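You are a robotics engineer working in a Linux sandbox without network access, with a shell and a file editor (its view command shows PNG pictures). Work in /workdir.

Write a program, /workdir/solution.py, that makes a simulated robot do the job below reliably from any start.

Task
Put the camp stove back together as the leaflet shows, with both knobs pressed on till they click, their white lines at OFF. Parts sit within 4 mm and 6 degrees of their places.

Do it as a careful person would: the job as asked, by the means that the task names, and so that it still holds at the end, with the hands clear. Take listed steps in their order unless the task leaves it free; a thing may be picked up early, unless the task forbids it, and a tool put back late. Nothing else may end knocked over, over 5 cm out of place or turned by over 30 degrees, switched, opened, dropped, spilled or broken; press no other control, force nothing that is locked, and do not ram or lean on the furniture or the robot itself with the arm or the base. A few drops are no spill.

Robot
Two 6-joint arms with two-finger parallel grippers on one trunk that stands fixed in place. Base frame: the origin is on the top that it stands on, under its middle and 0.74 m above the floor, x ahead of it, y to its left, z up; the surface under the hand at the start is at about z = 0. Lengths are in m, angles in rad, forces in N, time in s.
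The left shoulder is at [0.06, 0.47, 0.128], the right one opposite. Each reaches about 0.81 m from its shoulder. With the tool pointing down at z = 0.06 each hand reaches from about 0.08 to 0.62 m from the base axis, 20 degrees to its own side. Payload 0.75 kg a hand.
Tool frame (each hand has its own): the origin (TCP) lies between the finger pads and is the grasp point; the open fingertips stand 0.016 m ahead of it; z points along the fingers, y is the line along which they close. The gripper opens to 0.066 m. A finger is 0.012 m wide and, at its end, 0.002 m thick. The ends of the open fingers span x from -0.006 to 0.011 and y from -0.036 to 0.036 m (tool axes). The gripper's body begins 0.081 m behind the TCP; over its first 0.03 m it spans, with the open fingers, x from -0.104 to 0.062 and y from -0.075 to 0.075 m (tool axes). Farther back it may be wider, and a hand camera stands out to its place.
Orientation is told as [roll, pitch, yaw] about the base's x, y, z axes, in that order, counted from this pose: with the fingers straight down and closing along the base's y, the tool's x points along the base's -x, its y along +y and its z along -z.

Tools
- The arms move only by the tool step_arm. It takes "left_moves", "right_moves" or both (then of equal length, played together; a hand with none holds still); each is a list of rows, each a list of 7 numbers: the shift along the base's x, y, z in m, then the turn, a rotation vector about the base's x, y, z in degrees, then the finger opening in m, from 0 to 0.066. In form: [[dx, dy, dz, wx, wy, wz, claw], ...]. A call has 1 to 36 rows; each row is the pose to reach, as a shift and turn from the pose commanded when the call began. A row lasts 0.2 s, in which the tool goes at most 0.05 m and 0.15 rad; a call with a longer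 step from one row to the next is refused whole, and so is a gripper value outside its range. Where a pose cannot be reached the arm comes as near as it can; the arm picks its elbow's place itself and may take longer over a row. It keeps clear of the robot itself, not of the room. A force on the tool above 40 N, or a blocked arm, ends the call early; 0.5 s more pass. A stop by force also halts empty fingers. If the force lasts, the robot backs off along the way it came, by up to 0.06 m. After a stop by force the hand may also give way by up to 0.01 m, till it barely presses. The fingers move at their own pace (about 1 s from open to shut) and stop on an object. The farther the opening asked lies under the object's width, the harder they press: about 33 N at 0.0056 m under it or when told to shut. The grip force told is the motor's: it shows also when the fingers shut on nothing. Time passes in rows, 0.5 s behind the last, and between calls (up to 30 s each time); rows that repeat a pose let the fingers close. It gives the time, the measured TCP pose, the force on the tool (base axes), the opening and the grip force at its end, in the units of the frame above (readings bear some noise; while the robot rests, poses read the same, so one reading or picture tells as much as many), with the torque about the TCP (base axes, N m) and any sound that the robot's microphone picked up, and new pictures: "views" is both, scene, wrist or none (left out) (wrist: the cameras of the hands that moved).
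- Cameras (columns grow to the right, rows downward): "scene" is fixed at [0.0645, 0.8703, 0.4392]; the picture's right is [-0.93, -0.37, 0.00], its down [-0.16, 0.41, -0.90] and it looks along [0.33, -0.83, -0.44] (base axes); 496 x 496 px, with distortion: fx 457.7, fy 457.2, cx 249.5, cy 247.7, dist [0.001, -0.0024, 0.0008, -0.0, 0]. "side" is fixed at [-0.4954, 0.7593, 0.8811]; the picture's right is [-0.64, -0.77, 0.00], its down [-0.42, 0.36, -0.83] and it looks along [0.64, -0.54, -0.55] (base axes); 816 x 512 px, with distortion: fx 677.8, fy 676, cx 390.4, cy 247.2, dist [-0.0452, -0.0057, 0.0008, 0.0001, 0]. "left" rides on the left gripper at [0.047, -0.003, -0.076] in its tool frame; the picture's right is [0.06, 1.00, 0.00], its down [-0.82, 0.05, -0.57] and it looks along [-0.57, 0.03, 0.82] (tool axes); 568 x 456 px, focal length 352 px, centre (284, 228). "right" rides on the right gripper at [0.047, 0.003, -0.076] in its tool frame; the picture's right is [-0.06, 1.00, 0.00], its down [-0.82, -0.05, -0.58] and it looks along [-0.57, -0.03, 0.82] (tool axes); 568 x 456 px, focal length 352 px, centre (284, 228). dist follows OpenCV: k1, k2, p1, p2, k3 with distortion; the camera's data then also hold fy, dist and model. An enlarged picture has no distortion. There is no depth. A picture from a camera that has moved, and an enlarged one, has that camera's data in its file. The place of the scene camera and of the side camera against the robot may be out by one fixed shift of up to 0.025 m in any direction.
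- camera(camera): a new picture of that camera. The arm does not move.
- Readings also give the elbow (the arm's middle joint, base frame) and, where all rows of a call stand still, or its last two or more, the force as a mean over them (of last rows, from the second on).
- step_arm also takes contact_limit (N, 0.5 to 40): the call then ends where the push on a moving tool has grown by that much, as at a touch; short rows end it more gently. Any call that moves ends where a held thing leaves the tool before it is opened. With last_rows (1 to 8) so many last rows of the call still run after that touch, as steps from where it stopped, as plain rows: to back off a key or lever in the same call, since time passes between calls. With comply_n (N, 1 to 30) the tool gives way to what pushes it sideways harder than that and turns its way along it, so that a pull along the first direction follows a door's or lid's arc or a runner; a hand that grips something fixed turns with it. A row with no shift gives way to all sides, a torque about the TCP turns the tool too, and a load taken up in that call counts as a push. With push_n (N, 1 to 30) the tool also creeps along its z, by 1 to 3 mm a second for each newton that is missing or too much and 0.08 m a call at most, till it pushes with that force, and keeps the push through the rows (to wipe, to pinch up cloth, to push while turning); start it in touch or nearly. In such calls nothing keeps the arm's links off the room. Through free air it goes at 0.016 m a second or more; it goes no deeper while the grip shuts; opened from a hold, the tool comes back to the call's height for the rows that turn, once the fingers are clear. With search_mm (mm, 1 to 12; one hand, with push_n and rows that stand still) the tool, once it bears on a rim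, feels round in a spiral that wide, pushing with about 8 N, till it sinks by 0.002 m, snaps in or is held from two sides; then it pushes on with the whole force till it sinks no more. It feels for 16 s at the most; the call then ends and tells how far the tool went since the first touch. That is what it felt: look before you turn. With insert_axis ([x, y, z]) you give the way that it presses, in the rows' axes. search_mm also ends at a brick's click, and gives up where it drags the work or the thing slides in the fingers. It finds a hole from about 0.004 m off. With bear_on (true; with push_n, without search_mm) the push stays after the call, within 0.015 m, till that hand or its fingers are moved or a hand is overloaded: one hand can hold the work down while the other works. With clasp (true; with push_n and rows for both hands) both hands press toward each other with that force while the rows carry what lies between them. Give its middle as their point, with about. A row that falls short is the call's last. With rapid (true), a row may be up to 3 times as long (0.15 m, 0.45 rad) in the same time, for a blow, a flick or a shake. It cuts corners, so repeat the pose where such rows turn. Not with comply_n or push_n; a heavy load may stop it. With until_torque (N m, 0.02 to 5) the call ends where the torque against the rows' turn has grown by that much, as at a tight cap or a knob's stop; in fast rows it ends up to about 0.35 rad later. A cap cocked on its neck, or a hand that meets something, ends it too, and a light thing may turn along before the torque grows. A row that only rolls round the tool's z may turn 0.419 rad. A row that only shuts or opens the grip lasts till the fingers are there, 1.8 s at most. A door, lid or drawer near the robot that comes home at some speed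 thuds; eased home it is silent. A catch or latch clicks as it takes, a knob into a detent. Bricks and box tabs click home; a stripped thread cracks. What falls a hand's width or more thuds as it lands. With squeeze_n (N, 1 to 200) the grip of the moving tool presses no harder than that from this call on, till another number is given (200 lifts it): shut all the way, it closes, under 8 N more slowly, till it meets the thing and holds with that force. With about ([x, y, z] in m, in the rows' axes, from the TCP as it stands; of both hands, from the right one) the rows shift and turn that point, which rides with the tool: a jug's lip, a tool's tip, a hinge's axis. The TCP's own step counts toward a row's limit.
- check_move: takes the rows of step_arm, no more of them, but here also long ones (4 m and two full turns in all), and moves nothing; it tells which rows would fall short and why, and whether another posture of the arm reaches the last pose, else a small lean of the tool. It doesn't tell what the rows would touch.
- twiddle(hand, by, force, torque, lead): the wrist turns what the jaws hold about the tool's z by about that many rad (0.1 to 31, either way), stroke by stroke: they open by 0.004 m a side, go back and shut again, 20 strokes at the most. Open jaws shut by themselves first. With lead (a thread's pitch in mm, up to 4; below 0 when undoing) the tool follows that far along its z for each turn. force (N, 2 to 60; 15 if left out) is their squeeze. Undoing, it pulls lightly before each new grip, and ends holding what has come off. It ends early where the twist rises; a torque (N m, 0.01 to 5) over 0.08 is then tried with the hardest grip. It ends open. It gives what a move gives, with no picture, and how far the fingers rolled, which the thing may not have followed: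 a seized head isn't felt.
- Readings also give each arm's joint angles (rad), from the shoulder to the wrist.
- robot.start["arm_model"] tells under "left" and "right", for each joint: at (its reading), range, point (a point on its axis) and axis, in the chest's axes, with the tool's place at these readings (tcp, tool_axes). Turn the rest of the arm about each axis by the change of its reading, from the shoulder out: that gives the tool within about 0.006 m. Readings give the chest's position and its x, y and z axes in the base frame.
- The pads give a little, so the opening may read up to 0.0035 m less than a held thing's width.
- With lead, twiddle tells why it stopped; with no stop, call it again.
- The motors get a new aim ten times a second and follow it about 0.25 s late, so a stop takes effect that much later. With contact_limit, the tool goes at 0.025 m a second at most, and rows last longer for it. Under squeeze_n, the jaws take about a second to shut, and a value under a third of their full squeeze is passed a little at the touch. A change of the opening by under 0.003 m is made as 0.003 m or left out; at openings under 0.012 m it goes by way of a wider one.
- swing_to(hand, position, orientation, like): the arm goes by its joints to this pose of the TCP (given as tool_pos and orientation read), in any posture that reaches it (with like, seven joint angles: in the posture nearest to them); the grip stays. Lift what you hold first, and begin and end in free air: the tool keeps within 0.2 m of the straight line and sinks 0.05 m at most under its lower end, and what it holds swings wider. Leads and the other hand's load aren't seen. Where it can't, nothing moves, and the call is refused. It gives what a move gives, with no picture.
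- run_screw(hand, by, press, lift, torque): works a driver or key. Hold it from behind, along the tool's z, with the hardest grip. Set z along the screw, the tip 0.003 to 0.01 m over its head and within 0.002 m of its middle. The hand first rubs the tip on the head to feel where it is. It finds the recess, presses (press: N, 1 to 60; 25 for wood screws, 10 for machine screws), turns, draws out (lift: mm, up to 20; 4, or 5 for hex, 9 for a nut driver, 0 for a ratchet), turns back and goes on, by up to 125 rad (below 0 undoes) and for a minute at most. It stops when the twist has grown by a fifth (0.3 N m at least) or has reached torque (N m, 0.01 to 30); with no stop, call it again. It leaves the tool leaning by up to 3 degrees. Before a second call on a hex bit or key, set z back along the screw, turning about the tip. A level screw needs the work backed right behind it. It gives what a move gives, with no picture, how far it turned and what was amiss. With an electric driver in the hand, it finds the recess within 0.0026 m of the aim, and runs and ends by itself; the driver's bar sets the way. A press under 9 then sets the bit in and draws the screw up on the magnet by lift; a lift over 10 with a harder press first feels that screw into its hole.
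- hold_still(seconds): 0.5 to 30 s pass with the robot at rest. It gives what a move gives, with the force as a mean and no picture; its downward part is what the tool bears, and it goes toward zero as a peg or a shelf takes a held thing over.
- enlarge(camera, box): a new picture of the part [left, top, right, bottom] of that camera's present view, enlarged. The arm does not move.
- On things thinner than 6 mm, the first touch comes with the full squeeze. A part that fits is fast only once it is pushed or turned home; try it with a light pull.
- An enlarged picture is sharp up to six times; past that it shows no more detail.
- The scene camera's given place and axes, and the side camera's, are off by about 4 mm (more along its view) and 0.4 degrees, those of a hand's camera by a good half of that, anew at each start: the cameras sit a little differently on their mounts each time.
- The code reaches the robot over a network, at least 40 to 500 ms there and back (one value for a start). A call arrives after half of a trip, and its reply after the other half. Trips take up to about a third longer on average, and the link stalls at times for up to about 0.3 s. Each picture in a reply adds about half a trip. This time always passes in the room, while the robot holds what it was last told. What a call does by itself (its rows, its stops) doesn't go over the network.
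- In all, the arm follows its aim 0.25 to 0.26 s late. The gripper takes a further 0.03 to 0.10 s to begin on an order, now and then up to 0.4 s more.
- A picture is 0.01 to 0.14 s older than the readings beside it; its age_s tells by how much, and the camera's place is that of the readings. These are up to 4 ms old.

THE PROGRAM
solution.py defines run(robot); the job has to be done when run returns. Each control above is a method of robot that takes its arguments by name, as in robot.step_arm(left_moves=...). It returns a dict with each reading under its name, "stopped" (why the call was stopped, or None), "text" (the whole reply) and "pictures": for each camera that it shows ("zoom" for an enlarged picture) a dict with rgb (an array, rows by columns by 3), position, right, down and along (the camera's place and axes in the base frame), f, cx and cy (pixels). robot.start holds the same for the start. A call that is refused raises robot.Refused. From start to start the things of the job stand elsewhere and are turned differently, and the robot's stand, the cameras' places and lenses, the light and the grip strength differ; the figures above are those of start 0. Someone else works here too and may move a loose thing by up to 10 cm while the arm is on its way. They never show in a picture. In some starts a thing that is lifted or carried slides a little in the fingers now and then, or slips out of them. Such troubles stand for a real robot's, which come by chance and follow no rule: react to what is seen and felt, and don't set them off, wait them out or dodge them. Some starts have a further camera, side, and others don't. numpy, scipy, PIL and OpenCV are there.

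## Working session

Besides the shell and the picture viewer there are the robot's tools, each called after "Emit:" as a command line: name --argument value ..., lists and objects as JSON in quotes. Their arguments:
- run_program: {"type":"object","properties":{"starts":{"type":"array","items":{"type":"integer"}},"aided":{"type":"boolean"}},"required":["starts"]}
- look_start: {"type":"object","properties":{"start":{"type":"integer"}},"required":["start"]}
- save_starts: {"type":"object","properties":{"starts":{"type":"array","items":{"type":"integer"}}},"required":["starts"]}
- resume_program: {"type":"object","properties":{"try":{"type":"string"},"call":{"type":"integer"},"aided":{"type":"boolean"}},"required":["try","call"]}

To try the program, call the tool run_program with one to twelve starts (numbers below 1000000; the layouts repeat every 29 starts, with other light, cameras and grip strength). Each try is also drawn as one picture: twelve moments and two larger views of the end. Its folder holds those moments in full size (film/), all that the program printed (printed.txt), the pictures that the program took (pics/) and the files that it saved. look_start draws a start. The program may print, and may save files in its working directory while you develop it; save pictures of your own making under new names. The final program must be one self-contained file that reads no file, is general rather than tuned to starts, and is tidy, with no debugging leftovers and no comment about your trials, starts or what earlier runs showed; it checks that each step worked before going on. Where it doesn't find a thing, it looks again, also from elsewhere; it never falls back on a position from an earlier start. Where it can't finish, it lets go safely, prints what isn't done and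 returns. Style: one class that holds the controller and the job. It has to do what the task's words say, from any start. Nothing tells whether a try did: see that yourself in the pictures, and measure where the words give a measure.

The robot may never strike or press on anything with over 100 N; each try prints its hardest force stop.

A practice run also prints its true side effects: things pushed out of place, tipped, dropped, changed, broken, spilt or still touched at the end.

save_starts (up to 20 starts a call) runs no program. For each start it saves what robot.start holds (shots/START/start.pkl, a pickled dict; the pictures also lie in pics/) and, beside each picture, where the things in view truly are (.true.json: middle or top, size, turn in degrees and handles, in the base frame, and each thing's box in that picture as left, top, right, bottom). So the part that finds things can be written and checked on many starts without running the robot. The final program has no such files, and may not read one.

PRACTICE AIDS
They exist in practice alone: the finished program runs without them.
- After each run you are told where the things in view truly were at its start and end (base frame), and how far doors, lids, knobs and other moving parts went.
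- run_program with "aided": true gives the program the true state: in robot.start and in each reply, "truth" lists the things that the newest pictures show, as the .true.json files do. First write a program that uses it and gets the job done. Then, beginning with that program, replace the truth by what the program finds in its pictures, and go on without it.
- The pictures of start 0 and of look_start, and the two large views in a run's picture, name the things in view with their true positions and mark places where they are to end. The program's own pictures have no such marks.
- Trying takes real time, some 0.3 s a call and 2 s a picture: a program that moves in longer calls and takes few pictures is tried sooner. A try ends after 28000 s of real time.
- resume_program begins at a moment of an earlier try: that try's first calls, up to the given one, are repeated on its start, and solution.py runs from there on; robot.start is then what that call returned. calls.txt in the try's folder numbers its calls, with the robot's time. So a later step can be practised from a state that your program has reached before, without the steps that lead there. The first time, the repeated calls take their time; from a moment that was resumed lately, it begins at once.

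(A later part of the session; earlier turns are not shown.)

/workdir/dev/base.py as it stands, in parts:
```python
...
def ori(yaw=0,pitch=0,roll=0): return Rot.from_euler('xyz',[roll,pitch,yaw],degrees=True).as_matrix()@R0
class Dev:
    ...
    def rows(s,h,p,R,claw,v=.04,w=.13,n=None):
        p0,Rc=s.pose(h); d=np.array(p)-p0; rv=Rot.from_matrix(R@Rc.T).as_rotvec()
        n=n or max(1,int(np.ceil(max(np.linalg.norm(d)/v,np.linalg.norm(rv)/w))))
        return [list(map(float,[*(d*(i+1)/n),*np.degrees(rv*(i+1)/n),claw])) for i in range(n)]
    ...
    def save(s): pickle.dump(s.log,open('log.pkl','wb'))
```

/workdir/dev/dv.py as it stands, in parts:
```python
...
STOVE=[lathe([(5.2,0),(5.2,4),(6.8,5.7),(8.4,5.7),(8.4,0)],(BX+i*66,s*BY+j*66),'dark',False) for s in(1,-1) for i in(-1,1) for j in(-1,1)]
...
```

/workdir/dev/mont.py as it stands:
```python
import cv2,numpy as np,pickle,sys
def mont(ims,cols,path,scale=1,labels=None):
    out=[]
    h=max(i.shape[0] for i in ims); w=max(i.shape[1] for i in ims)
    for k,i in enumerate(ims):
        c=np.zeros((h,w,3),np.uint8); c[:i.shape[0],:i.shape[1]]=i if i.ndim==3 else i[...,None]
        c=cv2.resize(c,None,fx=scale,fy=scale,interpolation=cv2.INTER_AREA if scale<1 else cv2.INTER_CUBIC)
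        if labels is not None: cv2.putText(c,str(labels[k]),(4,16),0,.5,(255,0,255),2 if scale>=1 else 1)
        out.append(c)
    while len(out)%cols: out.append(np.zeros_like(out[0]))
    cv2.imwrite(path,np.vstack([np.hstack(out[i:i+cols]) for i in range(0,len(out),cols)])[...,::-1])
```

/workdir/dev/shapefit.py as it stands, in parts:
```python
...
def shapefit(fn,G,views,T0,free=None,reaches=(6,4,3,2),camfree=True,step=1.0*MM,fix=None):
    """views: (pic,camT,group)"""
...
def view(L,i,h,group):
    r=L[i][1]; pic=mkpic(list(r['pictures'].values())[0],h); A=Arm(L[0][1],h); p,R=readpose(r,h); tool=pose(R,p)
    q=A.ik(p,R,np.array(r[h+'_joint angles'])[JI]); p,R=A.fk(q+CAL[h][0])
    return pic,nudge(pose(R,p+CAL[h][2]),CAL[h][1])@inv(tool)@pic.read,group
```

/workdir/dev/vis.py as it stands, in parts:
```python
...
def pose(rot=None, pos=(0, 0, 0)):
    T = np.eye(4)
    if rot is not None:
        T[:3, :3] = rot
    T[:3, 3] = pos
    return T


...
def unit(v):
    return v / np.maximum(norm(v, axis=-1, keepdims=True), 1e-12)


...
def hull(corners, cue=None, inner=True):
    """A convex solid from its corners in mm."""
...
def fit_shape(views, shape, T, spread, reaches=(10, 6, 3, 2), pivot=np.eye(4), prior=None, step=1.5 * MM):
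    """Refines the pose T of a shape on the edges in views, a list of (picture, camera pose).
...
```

View /tmp/a.png

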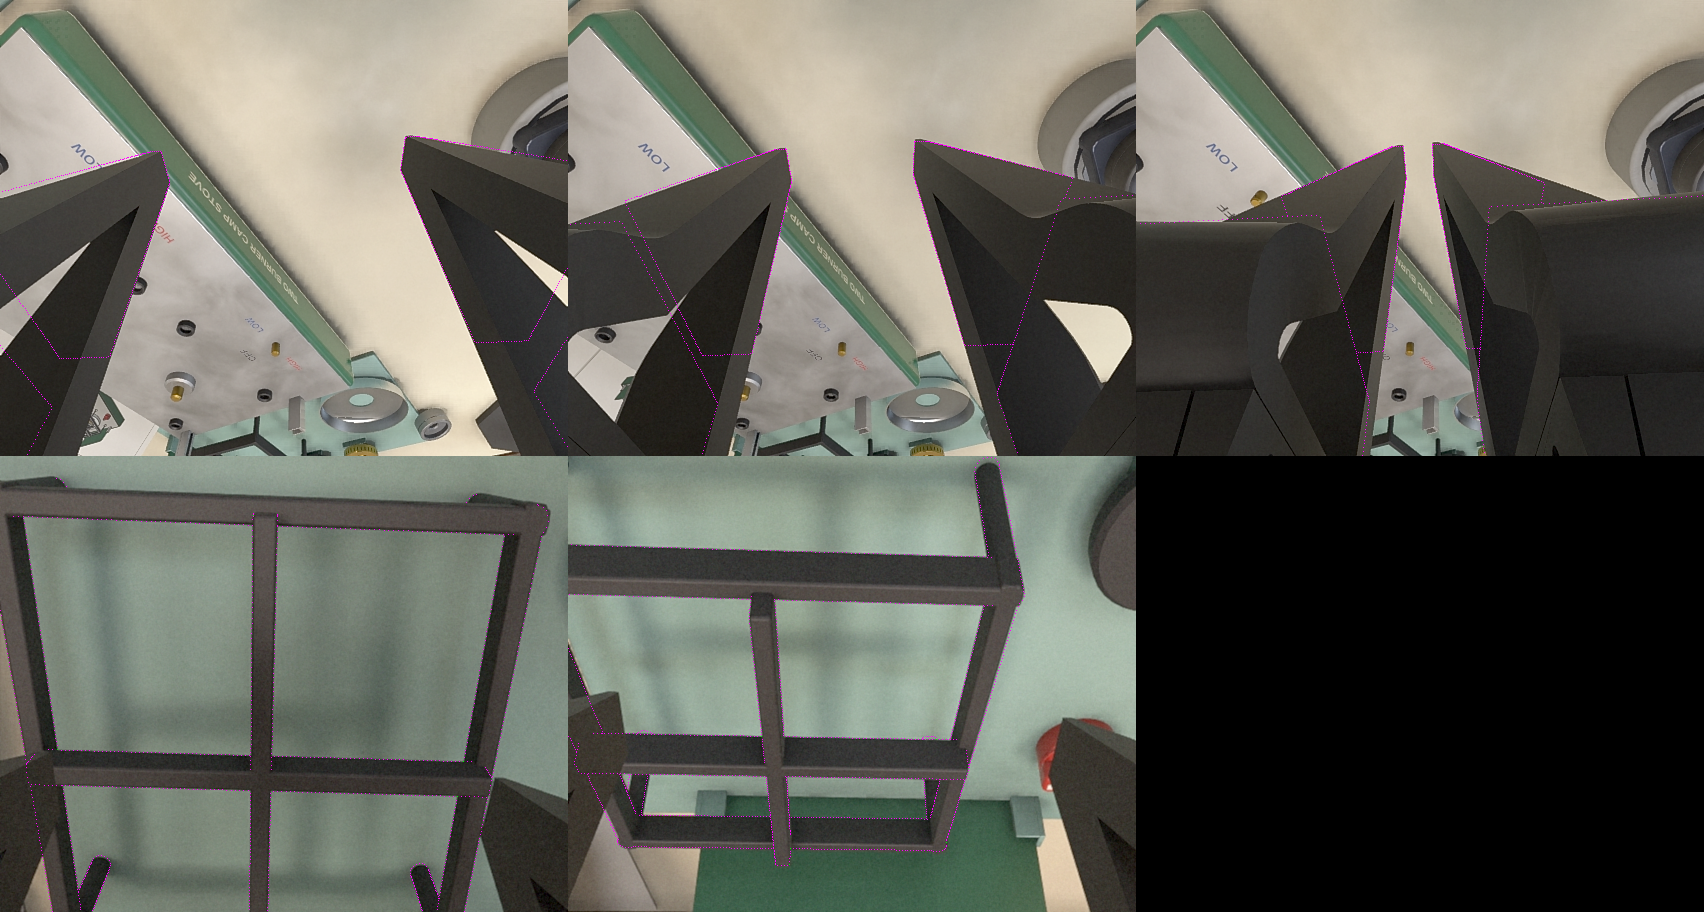

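```bash
cd /workdir; cat > /tmp/po.py <<'E'
import sys; sys.path.insert(0,'/workdir/dev')
from shapefit import *
L5=pickle.load(open('runs/005_start0/log.pkl','rb')); L7=pickle.load(open('runs/007_start0/log.pkl','rb'))
S=pose(None,[.374,-.039,.06])
V={}
for i in (2,6,10,14,18,22,26,31,35):
    h='left' if i>30 else 'right'
    vs=[view(L5,j,h,i)[:2] for j in range(i,i+4)]
    f=fit_shape(vs,STOVE,S,[.003]*3+[.001]*3,(8,5,3,2),pivot=inv(S)@vs[0][1]@pose(None,[0,0,.15]))
    print(i,round(f.support,2),int(f.count),gap(S,f.T)*[57,57,57,1e3,1e3,1e3])
    for j,(p,c) in zip(range(i,i+4),vs): V[j]=(p,inv(f.T)@c,i)
def posts(g):
    o=[]
    for s in(1,-1):
        for e in(1,-1):
            X=lambda d:g.cx+e*d
            for t in(1,-1): o.append(hull([(X(d),s*g.y+t*y,z) for d in(g.d0,g.d2) for y,z in[(g.wi,0),(g.wo,0),(g.wo,35),(g.wt,35),(g.wi,g.zf)]],'any'))
            o.append(hull([(X(d),s*g.y+t*g.wo,z) for t in(1,-1) for d,z in[(g.d1,0),(g.d2,0),(g.d2,35),(g.dt,35),(g.d1,g.zf)]],'any'))
    return o
def tri(pts):
    A=[];b=[]
    for k,uv in pts:
        pic,C,w=V[k]; d=unit(C[:3,:3]@np.r_[(np.array(uv)-pic.centre)/pic.f,1]); o=C[:3,3]; M=np.eye(3)-np.outer(d,d); A.append(M); b.append(M@o)
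    return np.linalg.lstsq(np.vstack(A),np.concatenate(b),rcond=None)[0]*1000
def onz(k,uv,z):
    pic,C,w=V[k]; d=unit(C[:3,:3]@np.r_[(np.array(uv)-pic.centre)/pic.f,1]); o=C[:3,3]; return (o+d*(z/1000-o[2])/d[2])*1000
print('back top outer',tri([(17,(18,330)),(19,(112,185)),(25,(497,121))]),'inner',tri([(17,(62,330)),(19,(140,231)),(25,(538,104))]))
print('back foot',onz(17,(47,219),0),onz(17,(56,219),0),onz(17,(68,217),0),onz(17,(77,217),0),onz(19,(243,178),0),onz(19,(223,142),0))
print('front foot',onz(15,(134,86),0),onz(15,(108,18),0),'top',onz(15,(33,127),35))
pickle.dump(None,open('/tmp/x','wb'))
if len(sys.argv)>1:
  g,ims=shapefit(posts,eval(sys.argv[1]),[V[i] for i in(17,19,25,15,7,26,28,13,37,33,9,5)],np.eye(4),reaches=(4,3,2,2),fix=[100]*6,step=1.5*MM)
  mont([cv2.resize(im[y:y+190,x:x+190],None,fx=2.5,fy=2.5) for im,(x,y) in zip([ims[k] for k in(0,1,2,5)],[(0,170),(80,90),(378,0),(240,170)])],4,'/tmp/a.png')
E
python3 /tmp/po.py
```

```text
2 0.82 652 [ 0.29 -0.21  0.02  0.6   2.04  2.76]
6 0.89 923 [ 0.28 -0.22  0.06  0.76  1.97  2.45]
10 0.75 412 [ 0.25 -0.24  0.02  0.92  1.96  2.58]
14 0.59 373 [-0.25 -0.35  0.09  1.46  1.12  0.87]
18 0.81 968 [ 0.26 -0.16  0.02  1.45  1.28  3.18]
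22 0.0 0 [0. 0. 0. 0. 0. 0.]
26 0.54 124 [ 0.03 -0.14  0.01  2.23  1.65  1.85]
31 0.79 743 [-0.19 -0.03  0.06  0.56 -1.18  1.78]
35 0.72 459 [-0.16 -0.04  0.04  0.52 -1.09  1.56]
back top outer [ 101.2  -198.85   38.37] inner [ 103.81 -188.05   36.52]
back foot [  90.78 -198.42    0.  ] [  91.22 -195.47    0.  ] [  90.87 -191.21    0.  ] [  91.31 -188.26    0.  ] [  90.6  -189.29    0.  ] [  90.7  -198.81    0.  ]
front foot [ -57.31 -188.16    0.  ] [ -69.15 -187.12    0.  ] top [ -57.53 -188.13   35.  ]
```

```bash
cd /workdir; python3 /tmp/po.py "dict(cx=17,y=193.4,d0=74,d1=85.7,d2=88,dt=87.5,wi=2.2,wo=5.3,wt=4.6,zf=27)" 2>&1 | tail -1
```

```text
med 0.21 {'cx': 16.61, 'y': 193.7, 'd0': 73.84, 'd1': 85.84, 'd2': 88.42, 'dt': 88.22, 'wi': 2.27, 'wo': 5.44, 'wt': 4.47, 'zf': 29.03} [ 0.  0. -0.] [ 0. -0. -0.]
```

View /tmp/a.png

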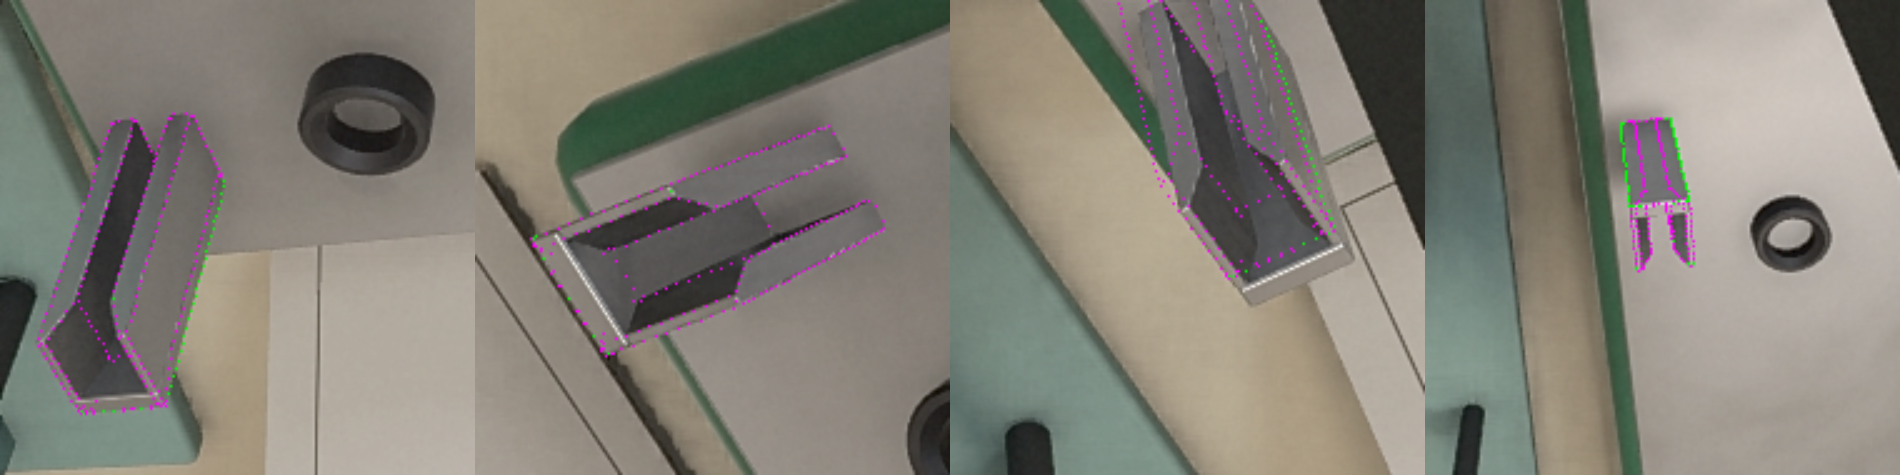

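```bash
cd /workdir; cat dev/base.py > solution.py; cat >> solution.py <<'E'
def run(robot):
    d=Dev(robot)
    lean=lambda yaw,a: ori(yaw)@Rot.from_euler('y',-a,degrees=True).as_matrix()
    def both(tl,tr,views,tag):
        def cnt(h,t): return len(d.rows(h,*t,.066,v=.045,w=.14))
        n=max(cnt('left',tl),cnt('right',tr))
        a=d.rows('left',*tl,.066,n=n); b=d.rows('right',*tr,.066,n=n)
        d.r=robot.step_arm(left_moves=a+a[-1:],right_moves=b+b[-1:],views=views); d.log.append((tag,d.r))
        for k,v in d.r.items():
            if 'reach' in k: print(tag,k,v)
    def polar(s,az,r,z,a): return [.06+r*np.cos(np.radians(az)),s*(.47+r*np.sin(np.radians(az))),z],lean(s*az,a)
    st=lambda s:([.27,s*.17,.24],lean(-s*25,0))
    both(st(1),st(-1),'wrist','stove')
    for v in[(-55,.23,.24,-18),(-3,.23,.24,-18),(2,.42,.23,-10),(-24,.42,.23,-10)]:
        both(polar(1,*v),polar(-1,*v),'wrist','survey')
    d.save()
E
```

```text
(no output)
```

Emit:
run_program --starts '[2,4,5,6,7,9,13,15,18,22,25,28]'

```text
start 2: the program ran to its end; ended at 10 s after 5 calls; force stops 0; side effects: none; picture: runs/008_start2/film.png
truly, at the start (base frame, m): steel drip ring middle [0.314, 0.281, 0.017], turned -90.0 degrees; grey burner base middle [0.159, 0.355, 0.01], turned 100.0 degrees; brass flame ring middle [0.284, 0.39, 0.017], turned 25.0 degrees; black burner disc middle [0.386, 0.423, 0.017], turned 171.0 degrees; black pan support middle [0.484, 0.286, 0.042], turned -90.0 degrees; green wind shield middle [0.596, 0.326, 0.056], turned 0.0 degrees; steel drip ring middle [0.314, -0.359, 0.017], turned -90.0 degrees; grey burner base middle [0.121, -0.284, 0.01], turned 85.0 degrees; brass flame ring middle [0.349, -0.494, 0.019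], turned -90.0 degrees; black burner disc middle [0.59, -0.542, 0.008], turned 94.0 degrees; black pan support middle [0.484, -0.364, 0.042], turned -90.0 degrees; green wind shield middle [0.596, -0.404, 0.056], turned 0.0 degrees; red gas knob middle [0.509, 0.416, 0.021], turned -90.0 degrees; red gas knob middle [0.501, -0.512, 0.021], turned -180.0 degrees; green camp stove middle [0.374, -0.039, 0.048], turned -90.0 degrees; left stove parts board middle [0.424, 0.326, 0.017], turned -90.0 degrees
truly, at the end (base frame, m): steel drip ring middle [0.314, 0.281, 0.017], turned -90.0 degrees; grey burner base middle [0.159, 0.355, 0.01], turned 100.0 degrees; brass flame ring middle [0.284, 0.39, 0.017], turned 25.0 degrees; black burner disc middle [0.386, 0.423, 0.017], turned 171.0 degrees; black pan support middle [0.484, 0.286, 0.042], turned -90.0 degrees; green wind shield middle [0.596, 0.326, 0.056], turned 0.0 degrees; steel drip ring middle [0.314, -0.359, 0.017], turned -90.0 degrees; grey burner base middle [0.121, -0.284, 0.01], turned 85.0 degrees; brass flame ring middle [0.349, -0.494, 0.019], turned -90.0 degrees; black burner disc middle [0.59, -0.542, 0.008], turned 94.0 degrees; black pan support middle [0.484, -0.364, 0.042], turned -90.0 degrees; green wind shield middle [0.596, -0.404, 0.056], turned 0.0 degrees; red gas knob middle [0.509, 0.416, 0.021], turned -90.0 degrees; red gas knob middle [0.501, -0.512, 0.021], turned -180.0 degrees; left stove parts board middle [0.424, 0.326, 0.017], turned -90.0 degrees; right stove parts board middle [0.424, -0.404, 0.017], turned -90.0 degrees

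start 4: the program ran to its end; ended at 11 s after 5 calls; force stops 0; side effects: none; picture: runs/008_start4/film.png
truly, at the start (base frame, m): steel drip ring middle [0.33, 0.352, 0.017], turned -38.0 degrees; grey burner base middle [0.212, 0.485, 0.01], turned -30.0 degrees; brass flame ring middle [0.309, 0.482, 0.017], turned 177.0 degrees; black burner disc middle [0.438, 0.485, 0.018], turned -82.0 degrees; black pan support middle [0.511, 0.364, 0.042], turned -82.0 degrees; green wind shield middle [0.616, 0.42, 0.056], turned 8.0 degrees; steel drip ring middle [0.307, -0.287, 0.017], turned 89.0 degrees; grey burner base middle [0.22, -0.407, 0.014], turned -130.0 degrees; brass flame ring middle [0.349, -0.451, 0.019], turned -92.0 degrees; black burner disc middle [0.429, -0.454, 0.018], turned -92.0 degrees; black pan support middle [0.49, -0.327, 0.042], turned -92.0 degrees; green wind shield middle [0.6, -0.371, 0.056], turned -2.0 degrees; red gas knob middle [0.517, 0.471, 0.021], turned -86.0 degrees; red gas knob middle [0.557, -0.437, 0.021], turned 49.0 degrees; green camp stove middle [0.374, 0.011, 0.048], turned -90.0 degrees; left stove parts board middle [0.446, 0.395, 0.017], turned -82.0 degrees
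truly, at the end (base frame, m): steel drip ring middle [0.33, 0.352, 0.017], turned -38.0 degrees; grey burner base middle [0.212, 0.485, 0.01], turned -30.0 degrees; brass flame ring middle [0.309, 0.482, 0.017], turned 177.0 degrees; black burner disc middle [0.438, 0.485, 0.018], turned -82.0 degrees; black pan support middle [0.511, 0.364, 0.042], turned -82.0 degrees; green wind shield middle [0.616, 0.42, 0.056], turned 8.0 degrees; steel drip ring middle [0.307, -0.287, 0.017], turned 89.0 degrees; grey burner base middle [0.22, -0.407, 0.014], turned -130.0 degrees; brass flame ring middle [0.349, -0.451, 0.019], turned -92.0 degrees; black burner disc middle [0.429, -0.454, 0.018], turned -92.0 degrees; black pan support middle [0.49, -0.327, 0.042], turned -92.0 degrees; green wind shield middle [0.6, -0.371, 0.056], turned -2.0 degrees; red gas knob middle [0.517, 0.471, 0.021], turned -86.0 degrees; red gas knob middle [0.557, -0.437, 0.021], turned 49.0 degrees; right stove parts board middle [0.428, -0.364, 0.017], turned -92.0 degrees; left stove parts board middle [0.446, 0.395, 0.017], turned -82.0 degrees

start 5: the program ran to its end; ended at 10 s after 5 calls; force stops 0; side effects: none; picture: runs/008_start5/film.png
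truly, at the start (base frame, m): steel drip ring middle [0.339, 0.263, 0.017], turned 14.0 degrees; grey burner base middle [0.257, 0.397, 0.018], turned -143.0 degrees; brass flame ring middle [0.367, 0.413, 0.019], turned -89.0 degrees; black burner disc middle [0.447, 0.415, 0.018], turned -89.0 degrees; black pan support middle [0.505, 0.286, 0.042], turned -89.0 degrees; green wind shield middle [0.616, 0.329, 0.056], turned 1.0 degrees; steel drip ring middle [0.329, -0.359, 0.017], turned -89.0 degrees; grey burner base middle [0.242, -0.477, 0.015], turned -60.0 degrees; brass flame ring middle [0.366, -0.493, 0.019], turned -89.0 degrees; black burner disc middle [0.446, -0.492, 0.018], turned -89.0 degrees; black pan support middle [0.499, -0.361, 0.042], turned -89.0 degrees; green wind shield middle [0.612, -0.399, 0.056], turned 1.0 degrees; red gas knob middle [0.554, 0.437, 0.021], turned -130.0 degrees; red gas knob middle [0.518, -0.537, 0.018], turned 86.0 degrees; green camp stove middle [0.374, -0.039, 0.048], turned -90.0 degrees; left stove parts board middle [0.444, 0.324, 0.017], turned -89.0 degrees
truly, at the end (base frame, m): steel drip ring middle [0.339, 0.263, 0.017], turned 14.0 degrees; grey burner base middle [0.257, 0.397, 0.018], turned -143.0 degrees; brass flame ring middle [0.367, 0.413, 0.019], turned -89.0 degrees; black burner disc middle [0.447, 0.415, 0.018], turned -89.0 degrees; black pan support middle [0.505, 0.286, 0.042], turned -89.0 degrees; green wind shield middle [0.616, 0.329, 0.056], turned 1.0 degrees; steel drip ring middle [0.329, -0.359, 0.017], turned -89.0 degrees; grey burner base middle [0.242, -0.477, 0.015], turned -60.0 degrees; brass flame ring middle [0.366, -0.493, 0.019], turned -89.0 degrees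; black burner disc middle [0.446, -0.492, 0.018], turned -89.0 degrees; black pan support middle [0.499, -0.361, 0.042], turned -89.0 degrees; green wind shield middle [0.612, -0.399, 0.056], turned 1.0 degrees; red gas knob middle [0.554, 0.437, 0.021], turned -130.0 degrees; red gas knob middle [0.518, -0.537, 0.018], turned 86.0 degrees; left stove parts board middle [0.444, 0.324, 0.017], turned -89.0 degrees; right stove parts board middle [0.44, -0.402, 0.017], turned -89.0 degrees

start 6: the program ran to its end; ended at 10 s after 5 calls; force stops 0; side effects: none; picture: runs/008_start6/film.png
truly, at the start (base frame, m): steel drip ring middle [0.325, 0.329, 0.017], turned -87.0 degrees; grey burner base middle [0.162, 0.375, 0.01], turned 87.0 degrees; brass flame ring middle [0.354, 0.465, 0.019], turned -87.0 degrees; black burner disc middle [0.434, 0.469, 0.018], turned -87.0 degrees; black pan support middle [0.494, 0.342, 0.042], turned -87.0 degrees; green wind shield middle [0.605, 0.387, 0.056], turned 3.0 degrees; steel drip ring middle [0.324, -0.307, 0.017], turned 83.0 degrees; grey burner base middle [0.189, -0.21, 0.01], turned 141.0 degrees; brass flame ring middle [0.274, -0.471, 0.017], turned -74.0 degrees; black burner disc middle [0.44, -0.49, 0.012], turned -105.0 degrees; black pan support middle [0.484, -0.314, 0.042], turned -90.0 degrees; green wind shield middle [0.596, -0.354, 0.056], turned 0.0 degrees; red gas knob middle [0.514, 0.473, 0.021], turned -87.0 degrees; red gas knob middle [0.55, -0.465, 0.021], turned 149.0 degrees; green camp stove middle [0.374, 0.011, 0.048], turned -90.0 degrees; left stove parts board middle [0.433, 0.379, 0.017], turned -87.0 degrees
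truly, at the end (base frame, m): steel drip ring middle [0.325, 0.329, 0.017], turned -87.0 degrees; grey burner base middle [0.162, 0.375, 0.01], turned 87.0 degrees; brass flame ring middle [0.354, 0.465, 0.019], turned -87.0 degrees; black burner disc middle [0.434, 0.469, 0.018], turned -87.0 degrees; black pan support middle [0.494, 0.342, 0.042], turned -87.0 degrees; green wind shield middle [0.605, 0.387, 0.056], turned 3.0 degrees; steel drip ring middle [0.324, -0.307, 0.017], turned 83.0 degrees; grey burner base middle [0.189, -0.21, 0.01], turned 141.0 degrees; brass flame ring middle [0.274, -0.471, 0.017], turned -74.0 degrees; black burner disc middle [0.44, -0.49, 0.012], turned -105.0 degrees; black pan support middle [0.484, -0.314, 0.042], turned -90.0 degrees; green wind shield middle [0.596, -0.354, 0.056], turned 0.0 degrees; red gas knob middle [0.514, 0.473, 0.021], turned -87.0 degrees; red gas knob middle [0.55, -0.465, 0.021], turned 149.0 degrees; right stove parts board middle [0.424, -0.354, 0.017], turned -90.0 degrees; left stove parts board middle [0.433, 0.379, 0.017], turned -87.0 degrees

start 7: the program ran to its end; ended at 12 s after 5 calls; force stops 0; side effects: none; picture: runs/008_start7/film.png
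truly, at the start (base frame, m): steel drip ring middle [0.281, 0.268, 0.017], turned 4.0 degrees; grey burner base middle [0.138, 0.323, 0.01], turned -54.0 degrees; brass flame ring middle [0.321, 0.421, 0.019], turned -87.0 degrees; black burner disc middle [0.401, 0.425, 0.018], turned -87.0 degrees; black pan support middle [0.462, 0.298, 0.042], turned -87.0 degrees; green wind shield middle [0.572, 0.344, 0.056], turned 3.0 degrees; steel drip ring middle [0.271, -0.41, 0.017], turned -87.0 degrees; grey burner base middle [0.097, -0.265, 0.01], turned -18.0 degrees; brass flame ring middle [0.273, -0.517, 0.017], turned 111.0 degrees; black burner disc middle [0.393, -0.538, 0.018], turned -87.0 degrees; black pan support middle [0.441, -0.405, 0.042], turned -87.0 degrees; green wind shield middle [0.555, -0.438, 0.056], turned 3.0 degrees; red gas knob middle [0.485, 0.411, 0.021], turned 74.0 degrees; red gas knob middle [0.496, -0.526, 0.021], turned 132.0 degrees; green camp stove middle [0.324, -0.039, 0.048], turned -90.0 degrees; stove leaflet middle [0.578, -0.03, 0.133], turned -91.0 degrees
truly, at the end (base frame, m): steel drip ring middle [0.281, 0.268, 0.017], turned 4.0 degrees; grey burner base middle [0.138, 0.323, 0.01], turned -54.0 degrees; brass flame ring middle [0.321, 0.421, 0.019], turned -87.0 degrees; black burner disc middle [0.401, 0.425, 0.018], turned -87.0 degrees; black pan support middle [0.462, 0.298, 0.042], turned -87.0 degrees; green wind shield middle [0.572, 0.344, 0.056], turned 3.0 degrees; steel drip ring middle [0.271, -0.41, 0.017], turned -87.0 degrees; grey burner base middle [0.097, -0.265, 0.01], turned -18.0 degrees; brass flame ring middle [0.273, -0.517, 0.017], turned 111.0 degrees; black burner disc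 middle [0.393, -0.538, 0.018], turned -87.0 degrees; black pan support middle [0.441, -0.405, 0.042], turned -87.0 degrees; green wind shield middle [0.555, -0.438, 0.056], turned 3.0 degrees; red gas knob middle [0.485, 0.411, 0.021], turned 74.0 degrees; red gas knob middle [0.496, -0.526, 0.021], turned 132.0 degrees; left stove parts board middle [0.4, 0.335, 0.017], turned -87.0 degrees; right stove parts board middle [0.383, -0.448, 0.017], turned -87.0 degrees

start 9: the program ran to its end; ended at 11 s after 5 calls; force stops 0; side effects: none; picture: runs/008_start9/film.png
truly, at the start (base frame, m): steel drip ring middle [0.29, 0.282, 0.017], turned 168.0 degrees; grey burner base middle [0.208, 0.437, 0.015], turned -13.0 degrees; brass flame ring middle [0.335, 0.412, 0.019], turned -89.0 degrees; black burner disc middle [0.415, 0.413, 0.018], turned -89.0 degrees; black pan support middle [0.473, 0.284, 0.042], turned -89.0 degrees; green wind shield middle [0.584, 0.326, 0.056], turned 1.0 degrees; steel drip ring middle [0.327, -0.376, 0.017], turned -87.0 degrees; grey burner base middle [0.222, -0.381, 0.01], turned 83.0 degrees; brass flame ring middle [0.369, -0.509, 0.019], turned -87.0 degrees; black burner disc middle [0.449, -0.505, 0.018], turned -87.0 degrees; black pan support middle [0.497, -0.372, 0.042], turned -87.0 degrees; green wind shield middle [0.611, -0.407, 0.056], turned 3.0 degrees; red gas knob middle [0.518, 0.398, 0.021], turned 38.0 degrees; red gas knob middle [0.567, -0.541, 0.018], turned 53.0 degrees; green camp stove middle [0.374, -0.039, 0.048], turned -90.0 degrees; left stove parts board middle [0.412, 0.323, 0.017], turned -89.0 degrees
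truly, at the end (base frame, m): steel drip ring middle [0.29, 0.282, 0.017], turned 168.0 degrees; grey burner base middle [0.208, 0.437, 0.015], turned -13.0 degrees; brass flame ring middle [0.335, 0.412, 0.019], turned -89.0 degrees; black burner disc middle [0.415, 0.413, 0.018], turned -89.0 degrees; black pan support middle [0.473, 0.284, 0.042], turned -89.0 degrees; green wind shield middle [0.584, 0.326, 0.056], turned 1.0 degrees; steel drip ring middle [0.327, -0.376, 0.017], turned -87.0 degrees; grey burner base middle [0.222, -0.381, 0.01], turned 83.0 degrees; brass flame ring middle [0.369, -0.509, 0.019], turned -87.0 degrees; black burner disc middle [0.449, -0.505, 0.018], turned -87.0 degrees; black pan support middle [0.497, -0.372, 0.042], turned -87.0 degrees; green wind shield middle [0.611, -0.407, 0.056], turned 3.0 degrees; red gas knob middle [0.518, 0.398, 0.021], turned 38.0 degrees; red gas knob middle [0.567, -0.541, 0.018], turned 53.0 degrees; left stove parts board middle [0.412, 0.323, 0.017], turned -89.0 degrees; right stove parts board middle [0.439, -0.415, 0.017], turned -87.0 degrees

start 13: the program ran to its end; ended at 10 s after 5 calls; force stops 0; side effects: none; picture: runs/008_start13/film.png
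truly, at the start (base frame, m): steel drip ring middle [0.258, 0.283, 0.017], turned -156.0 degrees; grey burner base middle [0.231, 0.427, 0.017], turned 116.0 degrees; brass flame ring middle [0.35, 0.427, 0.019], turned -86.0 degrees; black burner disc middle [0.43, 0.433, 0.018], turned -86.0 degrees; black pan support middle [0.494, 0.307, 0.042], turned -86.0 degrees; green wind shield middle [0.603, 0.355, 0.056], turned 4.0 degrees; steel drip ring middle [0.314, -0.359, 0.017], turned -90.0 degrees; grey burner base middle [0.226, -0.482, 0.016], turned -178.0 degrees; brass flame ring middle [0.349, -0.494, 0.019], turned -90.0 degrees; black burner disc middle [0.432, -0.54, 0.012], turned 132.0 degrees; black pan support middle [0.484, -0.364, 0.042], turned -90.0 degrees; green wind shield middle [0.596, -0.404, 0.056], turned 0.0 degrees; red gas knob middle [0.531, 0.429, 0.021], turned 143.0 degrees; red gas knob middle [0.551, -0.493, 0.021], turned 165.0 degrees; green camp stove middle [0.374, -0.039, 0.048], turned -90.0 degrees; left stove parts board middle [0.431, 0.343, 0.017], turned -86.0 degrees
truly, at the end (base frame, m): steel drip ring middle [0.258, 0.283, 0.017], turned -156.0 degrees; grey burner base middle [0.231, 0.427, 0.017], turned 116.0 degrees; brass flame ring middle [0.35, 0.427, 0.019], turned -86.0 degrees; black burner disc middle [0.43, 0.433, 0.018], turned -86.0 degrees; black pan support middle [0.494, 0.307, 0.042], turned -86.0 degrees; green wind shield middle [0.603, 0.355, 0.056], turned 4.0 degrees; steel drip ring middle [0.314, -0.359, 0.017], turned -90.0 degrees; grey burner base middle [0.226, -0.482, 0.016], turned -178.0 degrees; brass flame ring middle [0.349, -0.494, 0.019], turned -90.0 degrees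; black burner disc middle [0.432, -0.54, 0.012], turned 132.0 degrees; black pan support middle [0.484, -0.364, 0.042], turned -90.0 degrees; green wind shield middle [0.596, -0.404, 0.056], turned 0.0 degrees; red gas knob middle [0.531, 0.429, 0.021], turned 143.0 degrees; red gas knob middle [0.551, -0.493, 0.021], turned 165.0 degrees; left stove parts board middle [0.431, 0.343, 0.017], turned -86.0 degrees; right stove parts board middle [0.424, -0.404, 0.017], turned -90.0 degrees

start 15: the program ran to its end; ended at 11 s after 5 calls; force stops 0; side effects: none; picture: runs/008_start15/film.png
truly, at the start (base frame, m): steel drip ring middle [0.261, 0.244, 0.017], turned -16.0 degrees; grey burner base middle [0.213, 0.367, 0.014], turned -164.0 degrees; brass flame ring middle [0.345, 0.366, 0.019], turned -91.0 degrees; black burner disc middle [0.425, 0.364, 0.018], turned -91.0 degrees; black pan support middle [0.478, 0.233, 0.042], turned -91.0 degrees; green wind shield middle [0.59, 0.271, 0.056], turned -1.0 degrees; steel drip ring middle [0.335, -0.405, 0.017], turned -93.0 degrees; grey burner base middle [0.255, -0.517, 0.018], turned 127.0 degrees; brass flame ring middle [0.363, -0.542, 0.019], turned -93.0 degrees; black burner disc middle [0.437, -0.592, 0.012], turned 19.0 degrees; black pan support middle [0.504, -0.419, 0.042], turned -93.0 degrees; green wind shield middle [0.614, -0.465, 0.056], turned -3.0 degrees; red gas knob middle [0.554, 0.366, 0.021], turned 17.0 degrees; red gas knob middle [0.558, -0.594, 0.019], turned -167.0 degrees; green camp stove middle [0.374, -0.089, 0.048], turned -90.0 degrees; left stove parts board middle [0.418, 0.274, 0.017], turned -91.0 degrees
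truly, at the end (base frame, m): steel drip ring middle [0.261, 0.244, 0.017], turned -16.0 degrees; grey burner base middle [0.213, 0.367, 0.014], turned -164.0 degrees; brass flame ring middle [0.345, 0.366, 0.019], turned -91.0 degrees; black burner disc middle [0.425, 0.364, 0.018], turned -91.0 degrees; black pan support middle [0.478, 0.233, 0.042], turned -91.0 degrees; green wind shield middle [0.59, 0.271, 0.056], turned -1.0 degrees; steel drip ring middle [0.335, -0.405, 0.017], turned -93.0 degrees; grey burner base middle [0.255, -0.517, 0.018], turned 127.0 degrees; brass flame ring middle [0.363, -0.542, 0.019], turned -93.0 degrees; black burner disc middle [0.437, -0.592, 0.012], turned 19.0 degrees; black pan support middle [0.504, -0.419, 0.042], turned -93.0 degrees; green wind shield middle [0.614, -0.465, 0.056], turned -3.0 degrees; red gas knob middle [0.554, 0.366, 0.021], turned 17.0 degrees; red gas knob middle [0.558, -0.594, 0.019], turned -167.0 degrees; left stove parts board middle [0.418, 0.274, 0.017], turned -91.0 degrees; right stove parts board middle [0.442, -0.456, 0.017], turned -93.0 degrees

start 18: the program ran to its end; ended at 10 s after 5 calls; force stops 0; side effects: none; picture: runs/008_start18/film.png
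truly, at the start (base frame, m): steel drip ring middle [0.314, 0.271, 0.017], turned -87.0 degrees; grey burner base middle [0.155, 0.33, 0.01], turned -144.0 degrees; brass flame ring middle [0.302, 0.392, 0.017], turned -57.0 degrees; black burner disc middle [0.421, 0.412, 0.018], turned -87.0 degrees; black pan support middle [0.483, 0.286, 0.042], turned -87.0 degrees; green wind shield middle [0.593, 0.332, 0.056], turned 3.0 degrees; steel drip ring middle [0.341, -0.368, 0.017], turned -95.0 degrees; grey burner base middle [0.14, -0.311, 0.01], turned -71.0 degrees; brass flame ring middle [0.294, -0.541, 0.015], turned -22.0 degrees; black burner disc middle [0.445, -0.511, 0.018], turned -95.0 degrees; black pan support middle [0.51, -0.386, 0.042], turned -95.0 degrees; green wind shield middle [0.619, -0.435, 0.056], turned -5.0 degrees; red gas knob middle [0.5, 0.417, 0.021], turned -87.0 degrees; red gas knob middle [0.552, -0.531, 0.021], turned 105.0 degrees; green camp stove middle [0.374, -0.039, 0.048], turned -90.0 degrees; left stove parts board middle [0.421, 0.322, 0.017], turned -87.0 degrees
truly, at the end (base frame, m): steel drip ring middle [0.314, 0.271, 0.017], turned -87.0 degrees; grey burner base middle [0.155, 0.33, 0.01], turned -144.0 degrees; brass flame ring middle [0.302, 0.392, 0.017], turned -57.0 degrees; black burner disc middle [0.421, 0.412, 0.018], turned -87.0 degrees; black pan support middle [0.483, 0.286, 0.042], turned -87.0 degrees; green wind shield middle [0.593, 0.332, 0.056], turned 3.0 degrees; steel drip ring middle [0.341, -0.368, 0.017], turned -95.0 degrees; grey burner base middle [0.14, -0.311, 0.01], turned -71.0 degrees; brass flame ring middle [0.294, -0.541, 0.015], turned -22.0 degrees; black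 burner disc middle [0.445, -0.511, 0.018], turned -95.0 degrees; black pan support middle [0.51, -0.386, 0.042], turned -95.0 degrees; green wind shield middle [0.619, -0.435, 0.056], turned -5.0 degrees; red gas knob middle [0.5, 0.417, 0.021], turned -87.0 degrees; red gas knob middle [0.552, -0.531, 0.021], turned 105.0 degrees; left stove parts board middle [0.421, 0.322, 0.017], turned -87.0 degrees; right stove parts board middle [0.447, -0.421, 0.017], turned -95.0 degrees

start 22: the program ran to its end; ended at 10 s after 5 calls; force stops 0; side effects: none; picture: runs/008_start22/film.png
truly, at the start (base frame, m): steel drip ring middle [0.325, 0.282, 0.017], turned -88.0 degrees; grey burner base middle [0.176, 0.38, 0.01], turned -161.0 degrees; brass flame ring middle [0.356, 0.417, 0.019], turned -88.0 degrees; black burner disc middle [0.436, 0.42, 0.018], turned -88.0 degrees; black pan support middle [0.494, 0.292, 0.042], turned -88.0 degrees; green wind shield middle [0.605, 0.335, 0.056], turned 2.0 degrees; steel drip ring middle [0.318, -0.367, 0.017], turned -86.0 degrees; grey burner base middle [0.17, -0.326, 0.01], turned 176.0 degrees; brass flame ring middle [0.363, -0.5, 0.019], turned -86.0 degrees; black burner disc middle [0.443, -0.494, 0.018], turned -86.0 degrees; black pan support middle [0.488, -0.36, 0.042], turned -86.0 degrees; green wind shield middle [0.603, -0.392, 0.056], turned 4.0 degrees; red gas knob middle [0.516, 0.422, 0.021], turned -88.0 degrees; red gas knob middle [0.538, -0.528, 0.019], turned -1.0 degrees; green camp stove middle [0.374, -0.039, 0.048], turned -90.0 degrees; left stove parts board middle [0.433, 0.33, 0.017], turned -88.0 degrees
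truly, at the end (base frame, m): steel drip ring middle [0.325, 0.282, 0.017], turned -88.0 degrees; grey burner base middle [0.176, 0.38, 0.01], turned -161.0 degrees; brass flame ring middle [0.356, 0.417, 0.019], turned -88.0 degrees; black burner disc middle [0.436, 0.42, 0.018], turned -88.0 degrees; black pan support middle [0.494, 0.292, 0.042], turned -88.0 degrees; green wind shield middle [0.605, 0.335, 0.056], turned 2.0 degrees; steel drip ring middle [0.318, -0.367, 0.017], turned -86.0 degrees; grey burner base middle [0.17, -0.326, 0.01], turned 176.0 degrees; brass flame ring middle [0.363, -0.5, 0.019], turned -86.0 degrees; black burner disc middle [0.443, -0.494, 0.018], turned -86.0 degrees; black pan support middle [0.488, -0.36, 0.042], turned -86.0 degrees; green wind shield middle [0.603, -0.392, 0.056], turned 4.0 degrees; red gas knob middle [0.516, 0.422, 0.021], turned -88.0 degrees; red gas knob middle [0.538, -0.528, 0.019], turned -1.0 degrees; left stove parts board middle [0.433, 0.33, 0.017], turned -88.0 degrees; right stove parts board middle [0.431, -0.404, 0.017], turned -86.0 degrees

start 25: the program ran to its end; ended at 11 s after 5 calls; force stops 0; side effects: none; picture: runs/008_start25/film.png
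truly, at the start (base frame, m): steel drip ring middle [0.337, 0.318, 0.017], turned 107.0 degrees; grey burner base middle [0.168, 0.369, 0.01], turned -43.0 degrees; brass flame ring middle [0.286, 0.481, 0.017], turned -138.0 degrees; black burner disc middle [0.428, 0.463, 0.018], turned -88.0 degrees; black pan support middle [0.504, 0.326, 0.042], turned -82.0 degrees; green wind shield middle [0.598, 0.379, 0.056], turned 2.0 degrees; steel drip ring middle [0.314, -0.309, 0.017], turned -90.0 degrees; grey burner base middle [0.214, -0.414, 0.014], turned 56.0 degrees; brass flame ring middle [0.307, -0.455, 0.017], turned -46.0 degrees; black burner disc middle [0.429, -0.444, 0.018], turned -90.0 degrees; black pan support middle [0.484, -0.314, 0.042], turned -90.0 degrees; green wind shield middle [0.596, -0.354, 0.056], turned 0.0 degrees; red gas knob middle [0.508, 0.466, 0.021], turned -88.0 degrees; red gas knob middle [0.544, -0.492, 0.017], turned -143.0 degrees; green camp stove middle [0.374, 0.011, 0.048], turned -90.0 degrees; stove leaflet middle [0.631, 0.01, 0.133], turned -89.0 degrees
truly, at the end (base frame, m): steel drip ring middle [0.337, 0.318, 0.017], turned 107.0 degrees; grey burner base middle [0.168, 0.369, 0.01], turned -43.0 degrees; brass flame ring middle [0.286, 0.481, 0.017], turned -138.0 degrees; black burner disc middle [0.428, 0.463, 0.018], turned -88.0 degrees; black pan support middle [0.504, 0.326, 0.042], turned -82.0 degrees; green wind shield middle [0.598, 0.379, 0.056], turned 2.0 degrees; steel drip ring middle [0.314, -0.309, 0.017], turned -90.0 degrees; grey burner base middle [0.214, -0.414, 0.014], turned 56.0 degrees; brass flame ring middle [0.307, -0.455, 0.017], turned -46.0 degrees; black burner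 disc middle [0.429, -0.444, 0.018], turned -90.0 degrees; black pan support middle [0.484, -0.314, 0.042], turned -90.0 degrees; green wind shield middle [0.596, -0.354, 0.056], turned 0.0 degrees; red gas knob middle [0.508, 0.466, 0.021], turned -88.0 degrees; red gas knob middle [0.544, -0.492, 0.017], turned -143.0 degrees; right stove parts board middle [0.424, -0.354, 0.017], turned -90.0 degrees; left stove parts board middle [0.427, 0.373, 0.017], turned -88.0 degrees

start 28: the program ran to its end; ended at 10 s after 5 calls; force stops 0; side effects: none; picture: runs/008_start28/film.png
truly, at the start (base frame, m): steel drip ring middle [0.235, 0.35, 0.017], turned -49.0 degrees; grey burner base middle [0.215, 0.484, 0.018], turned -167.0 degrees; brass flame ring middle [0.325, 0.481, 0.019], turned -95.0 degrees; black burner disc middle [0.404, 0.474, 0.018], turned -95.0 degrees; black pan support middle [0.448, 0.34, 0.042], turned -95.0 degrees; green wind shield middle [0.563, 0.37, 0.056], turned -5.0 degrees; steel drip ring middle [0.264, -0.309, 0.017], turned -90.0 degrees; grey burner base middle [0.219, -0.444, 0.018], turned -90.0 degrees; brass flame ring middle [0.299, -0.444, 0.019], turned -90.0 degrees; black burner disc middle [0.533, -0.492, 0.008], turned -80.0 degrees; black pan support middle [0.434, -0.314, 0.042], turned -90.0 degrees; green wind shield middle [0.546, -0.354, 0.056], turned 0.0 degrees; red gas knob middle [0.515, 0.446, 0.021], turned 116.0 degrees; red gas knob middle [0.468, -0.49, 0.018], turned 96.0 degrees; green camp stove middle [0.324, 0.011, 0.048], turned -90.0 degrees; stove leaflet middle [0.583, 0.013, 0.133], turned -92.0 degrees
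truly, at the end (base frame, m): steel drip ring middle [0.235, 0.35, 0.017], turned -49.0 degrees; grey burner base middle [0.215, 0.484, 0.018], turned -167.0 degrees; brass flame ring middle [0.325, 0.481, 0.019], turned -95.0 degrees; black burner disc middle [0.404, 0.474, 0.018], turned -95.0 degrees; black pan support middle [0.448, 0.34, 0.042], turned -95.0 degrees; green wind shield middle [0.563, 0.37, 0.056], turned -5.0 degrees; steel drip ring middle [0.264, -0.309, 0.017], turned -90.0 degrees; grey burner base middle [0.219, -0.444, 0.018], turned -90.0 degrees; brass flame ring middle [0.299, -0.444, 0.019], turned -90.0 degrees; black burner disc middle [0.533, -0.492, 0.008], turned -80.0 degrees; black pan support middle [0.434, -0.314, 0.042], turned -90.0 degrees; green wind shield middle [0.546, -0.354, 0.056], turned 0.0 degrees; red gas knob middle [0.515, 0.446, 0.021], turned 116.0 degrees; red gas knob middle [0.468, -0.49, 0.018], turned 96.0 degrees; right stove parts board middle [0.374, -0.354, 0.017], turned -90.0 degrees; left stove parts board middle [0.392, 0.385, 0.017], turned -95.0 degrees
```

```bash
cd /workdir; for d in runs/008_*; do stat -c '%n %y' $d/solution.py $d/log.pkl | cut -c1-60 | tr '\n' ' '; echo; done; cat > /tmp/v.py <<'E'
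import sys; sys.path.insert(0,'/workdir/dev')
from mont import *
ims=[]
for s,h in((15,'right'),(13,'left'),(6,'left'),(28,'right')):
    L=pickle.load(open(f'runs/008_start{s}/log.pkl','rb'))
    ims+=[r['pictures'][h]['rgb'] for t,r in L[1:]]
mont(ims,5,'/tmp/a.png',.7)
E
python3 /tmp/v.py
```

```text
runs/008_start13/solution.py 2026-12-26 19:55:42.778292120 + runs/008_start13/log.pkl 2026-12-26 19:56:04.373198387 +0000 
runs/008_start15/solution.py 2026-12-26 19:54:58.833235069 + runs/008_start15/log.pkl 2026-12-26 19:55:20.361196778 +0000 
runs/008_start18/solution.py 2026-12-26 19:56:27.391414111 + runs/008_start18/log.pkl 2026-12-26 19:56:46.277199918 +0000 
runs/008_start2/solution.py 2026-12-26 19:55:36.335437344 +0 runs/008_start2/log.pkl 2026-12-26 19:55:57.662546033 +0000 
runs/008_start22/solution.py 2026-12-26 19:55:34.073619769 + runs/008_start22/log.pkl 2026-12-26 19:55:54.249198017 +0000 
runs/008_start25/solution.py 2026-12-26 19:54:53.502423697 + runs/008_start25/log.pkl 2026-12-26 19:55:15.757890781 +0000 
runs/008_start28/solution.py 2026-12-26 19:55:40.536638874 + runs/008_start28/log.pkl 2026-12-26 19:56:04.438650749 +0000 
runs/008_start4/solution.py 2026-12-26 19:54:53.269195788 +0 runs/008_start4/log.pkl 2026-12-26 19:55:12.605196495 +0000 
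runs/008_start5/solution.py 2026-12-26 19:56:28.497129315 +0 runs/008_start5/log.pkl 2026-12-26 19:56:46.841319322 +0000 
runs/008_start6/solution.py 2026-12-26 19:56:21.517237221 +0 runs/008_start6/log.pkl 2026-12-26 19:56:41.273199735 +0000 
runs/008_start7/solution.py 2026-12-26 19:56:21.824276943 +0 runs/008_start7/log.pkl 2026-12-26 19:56:42.285199772 +0000 
runs/008_start9/solution.py 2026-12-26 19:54:58.062869005 +0 runs/008_start9/log.pkl 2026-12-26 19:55:20.310460179 +0000 
```

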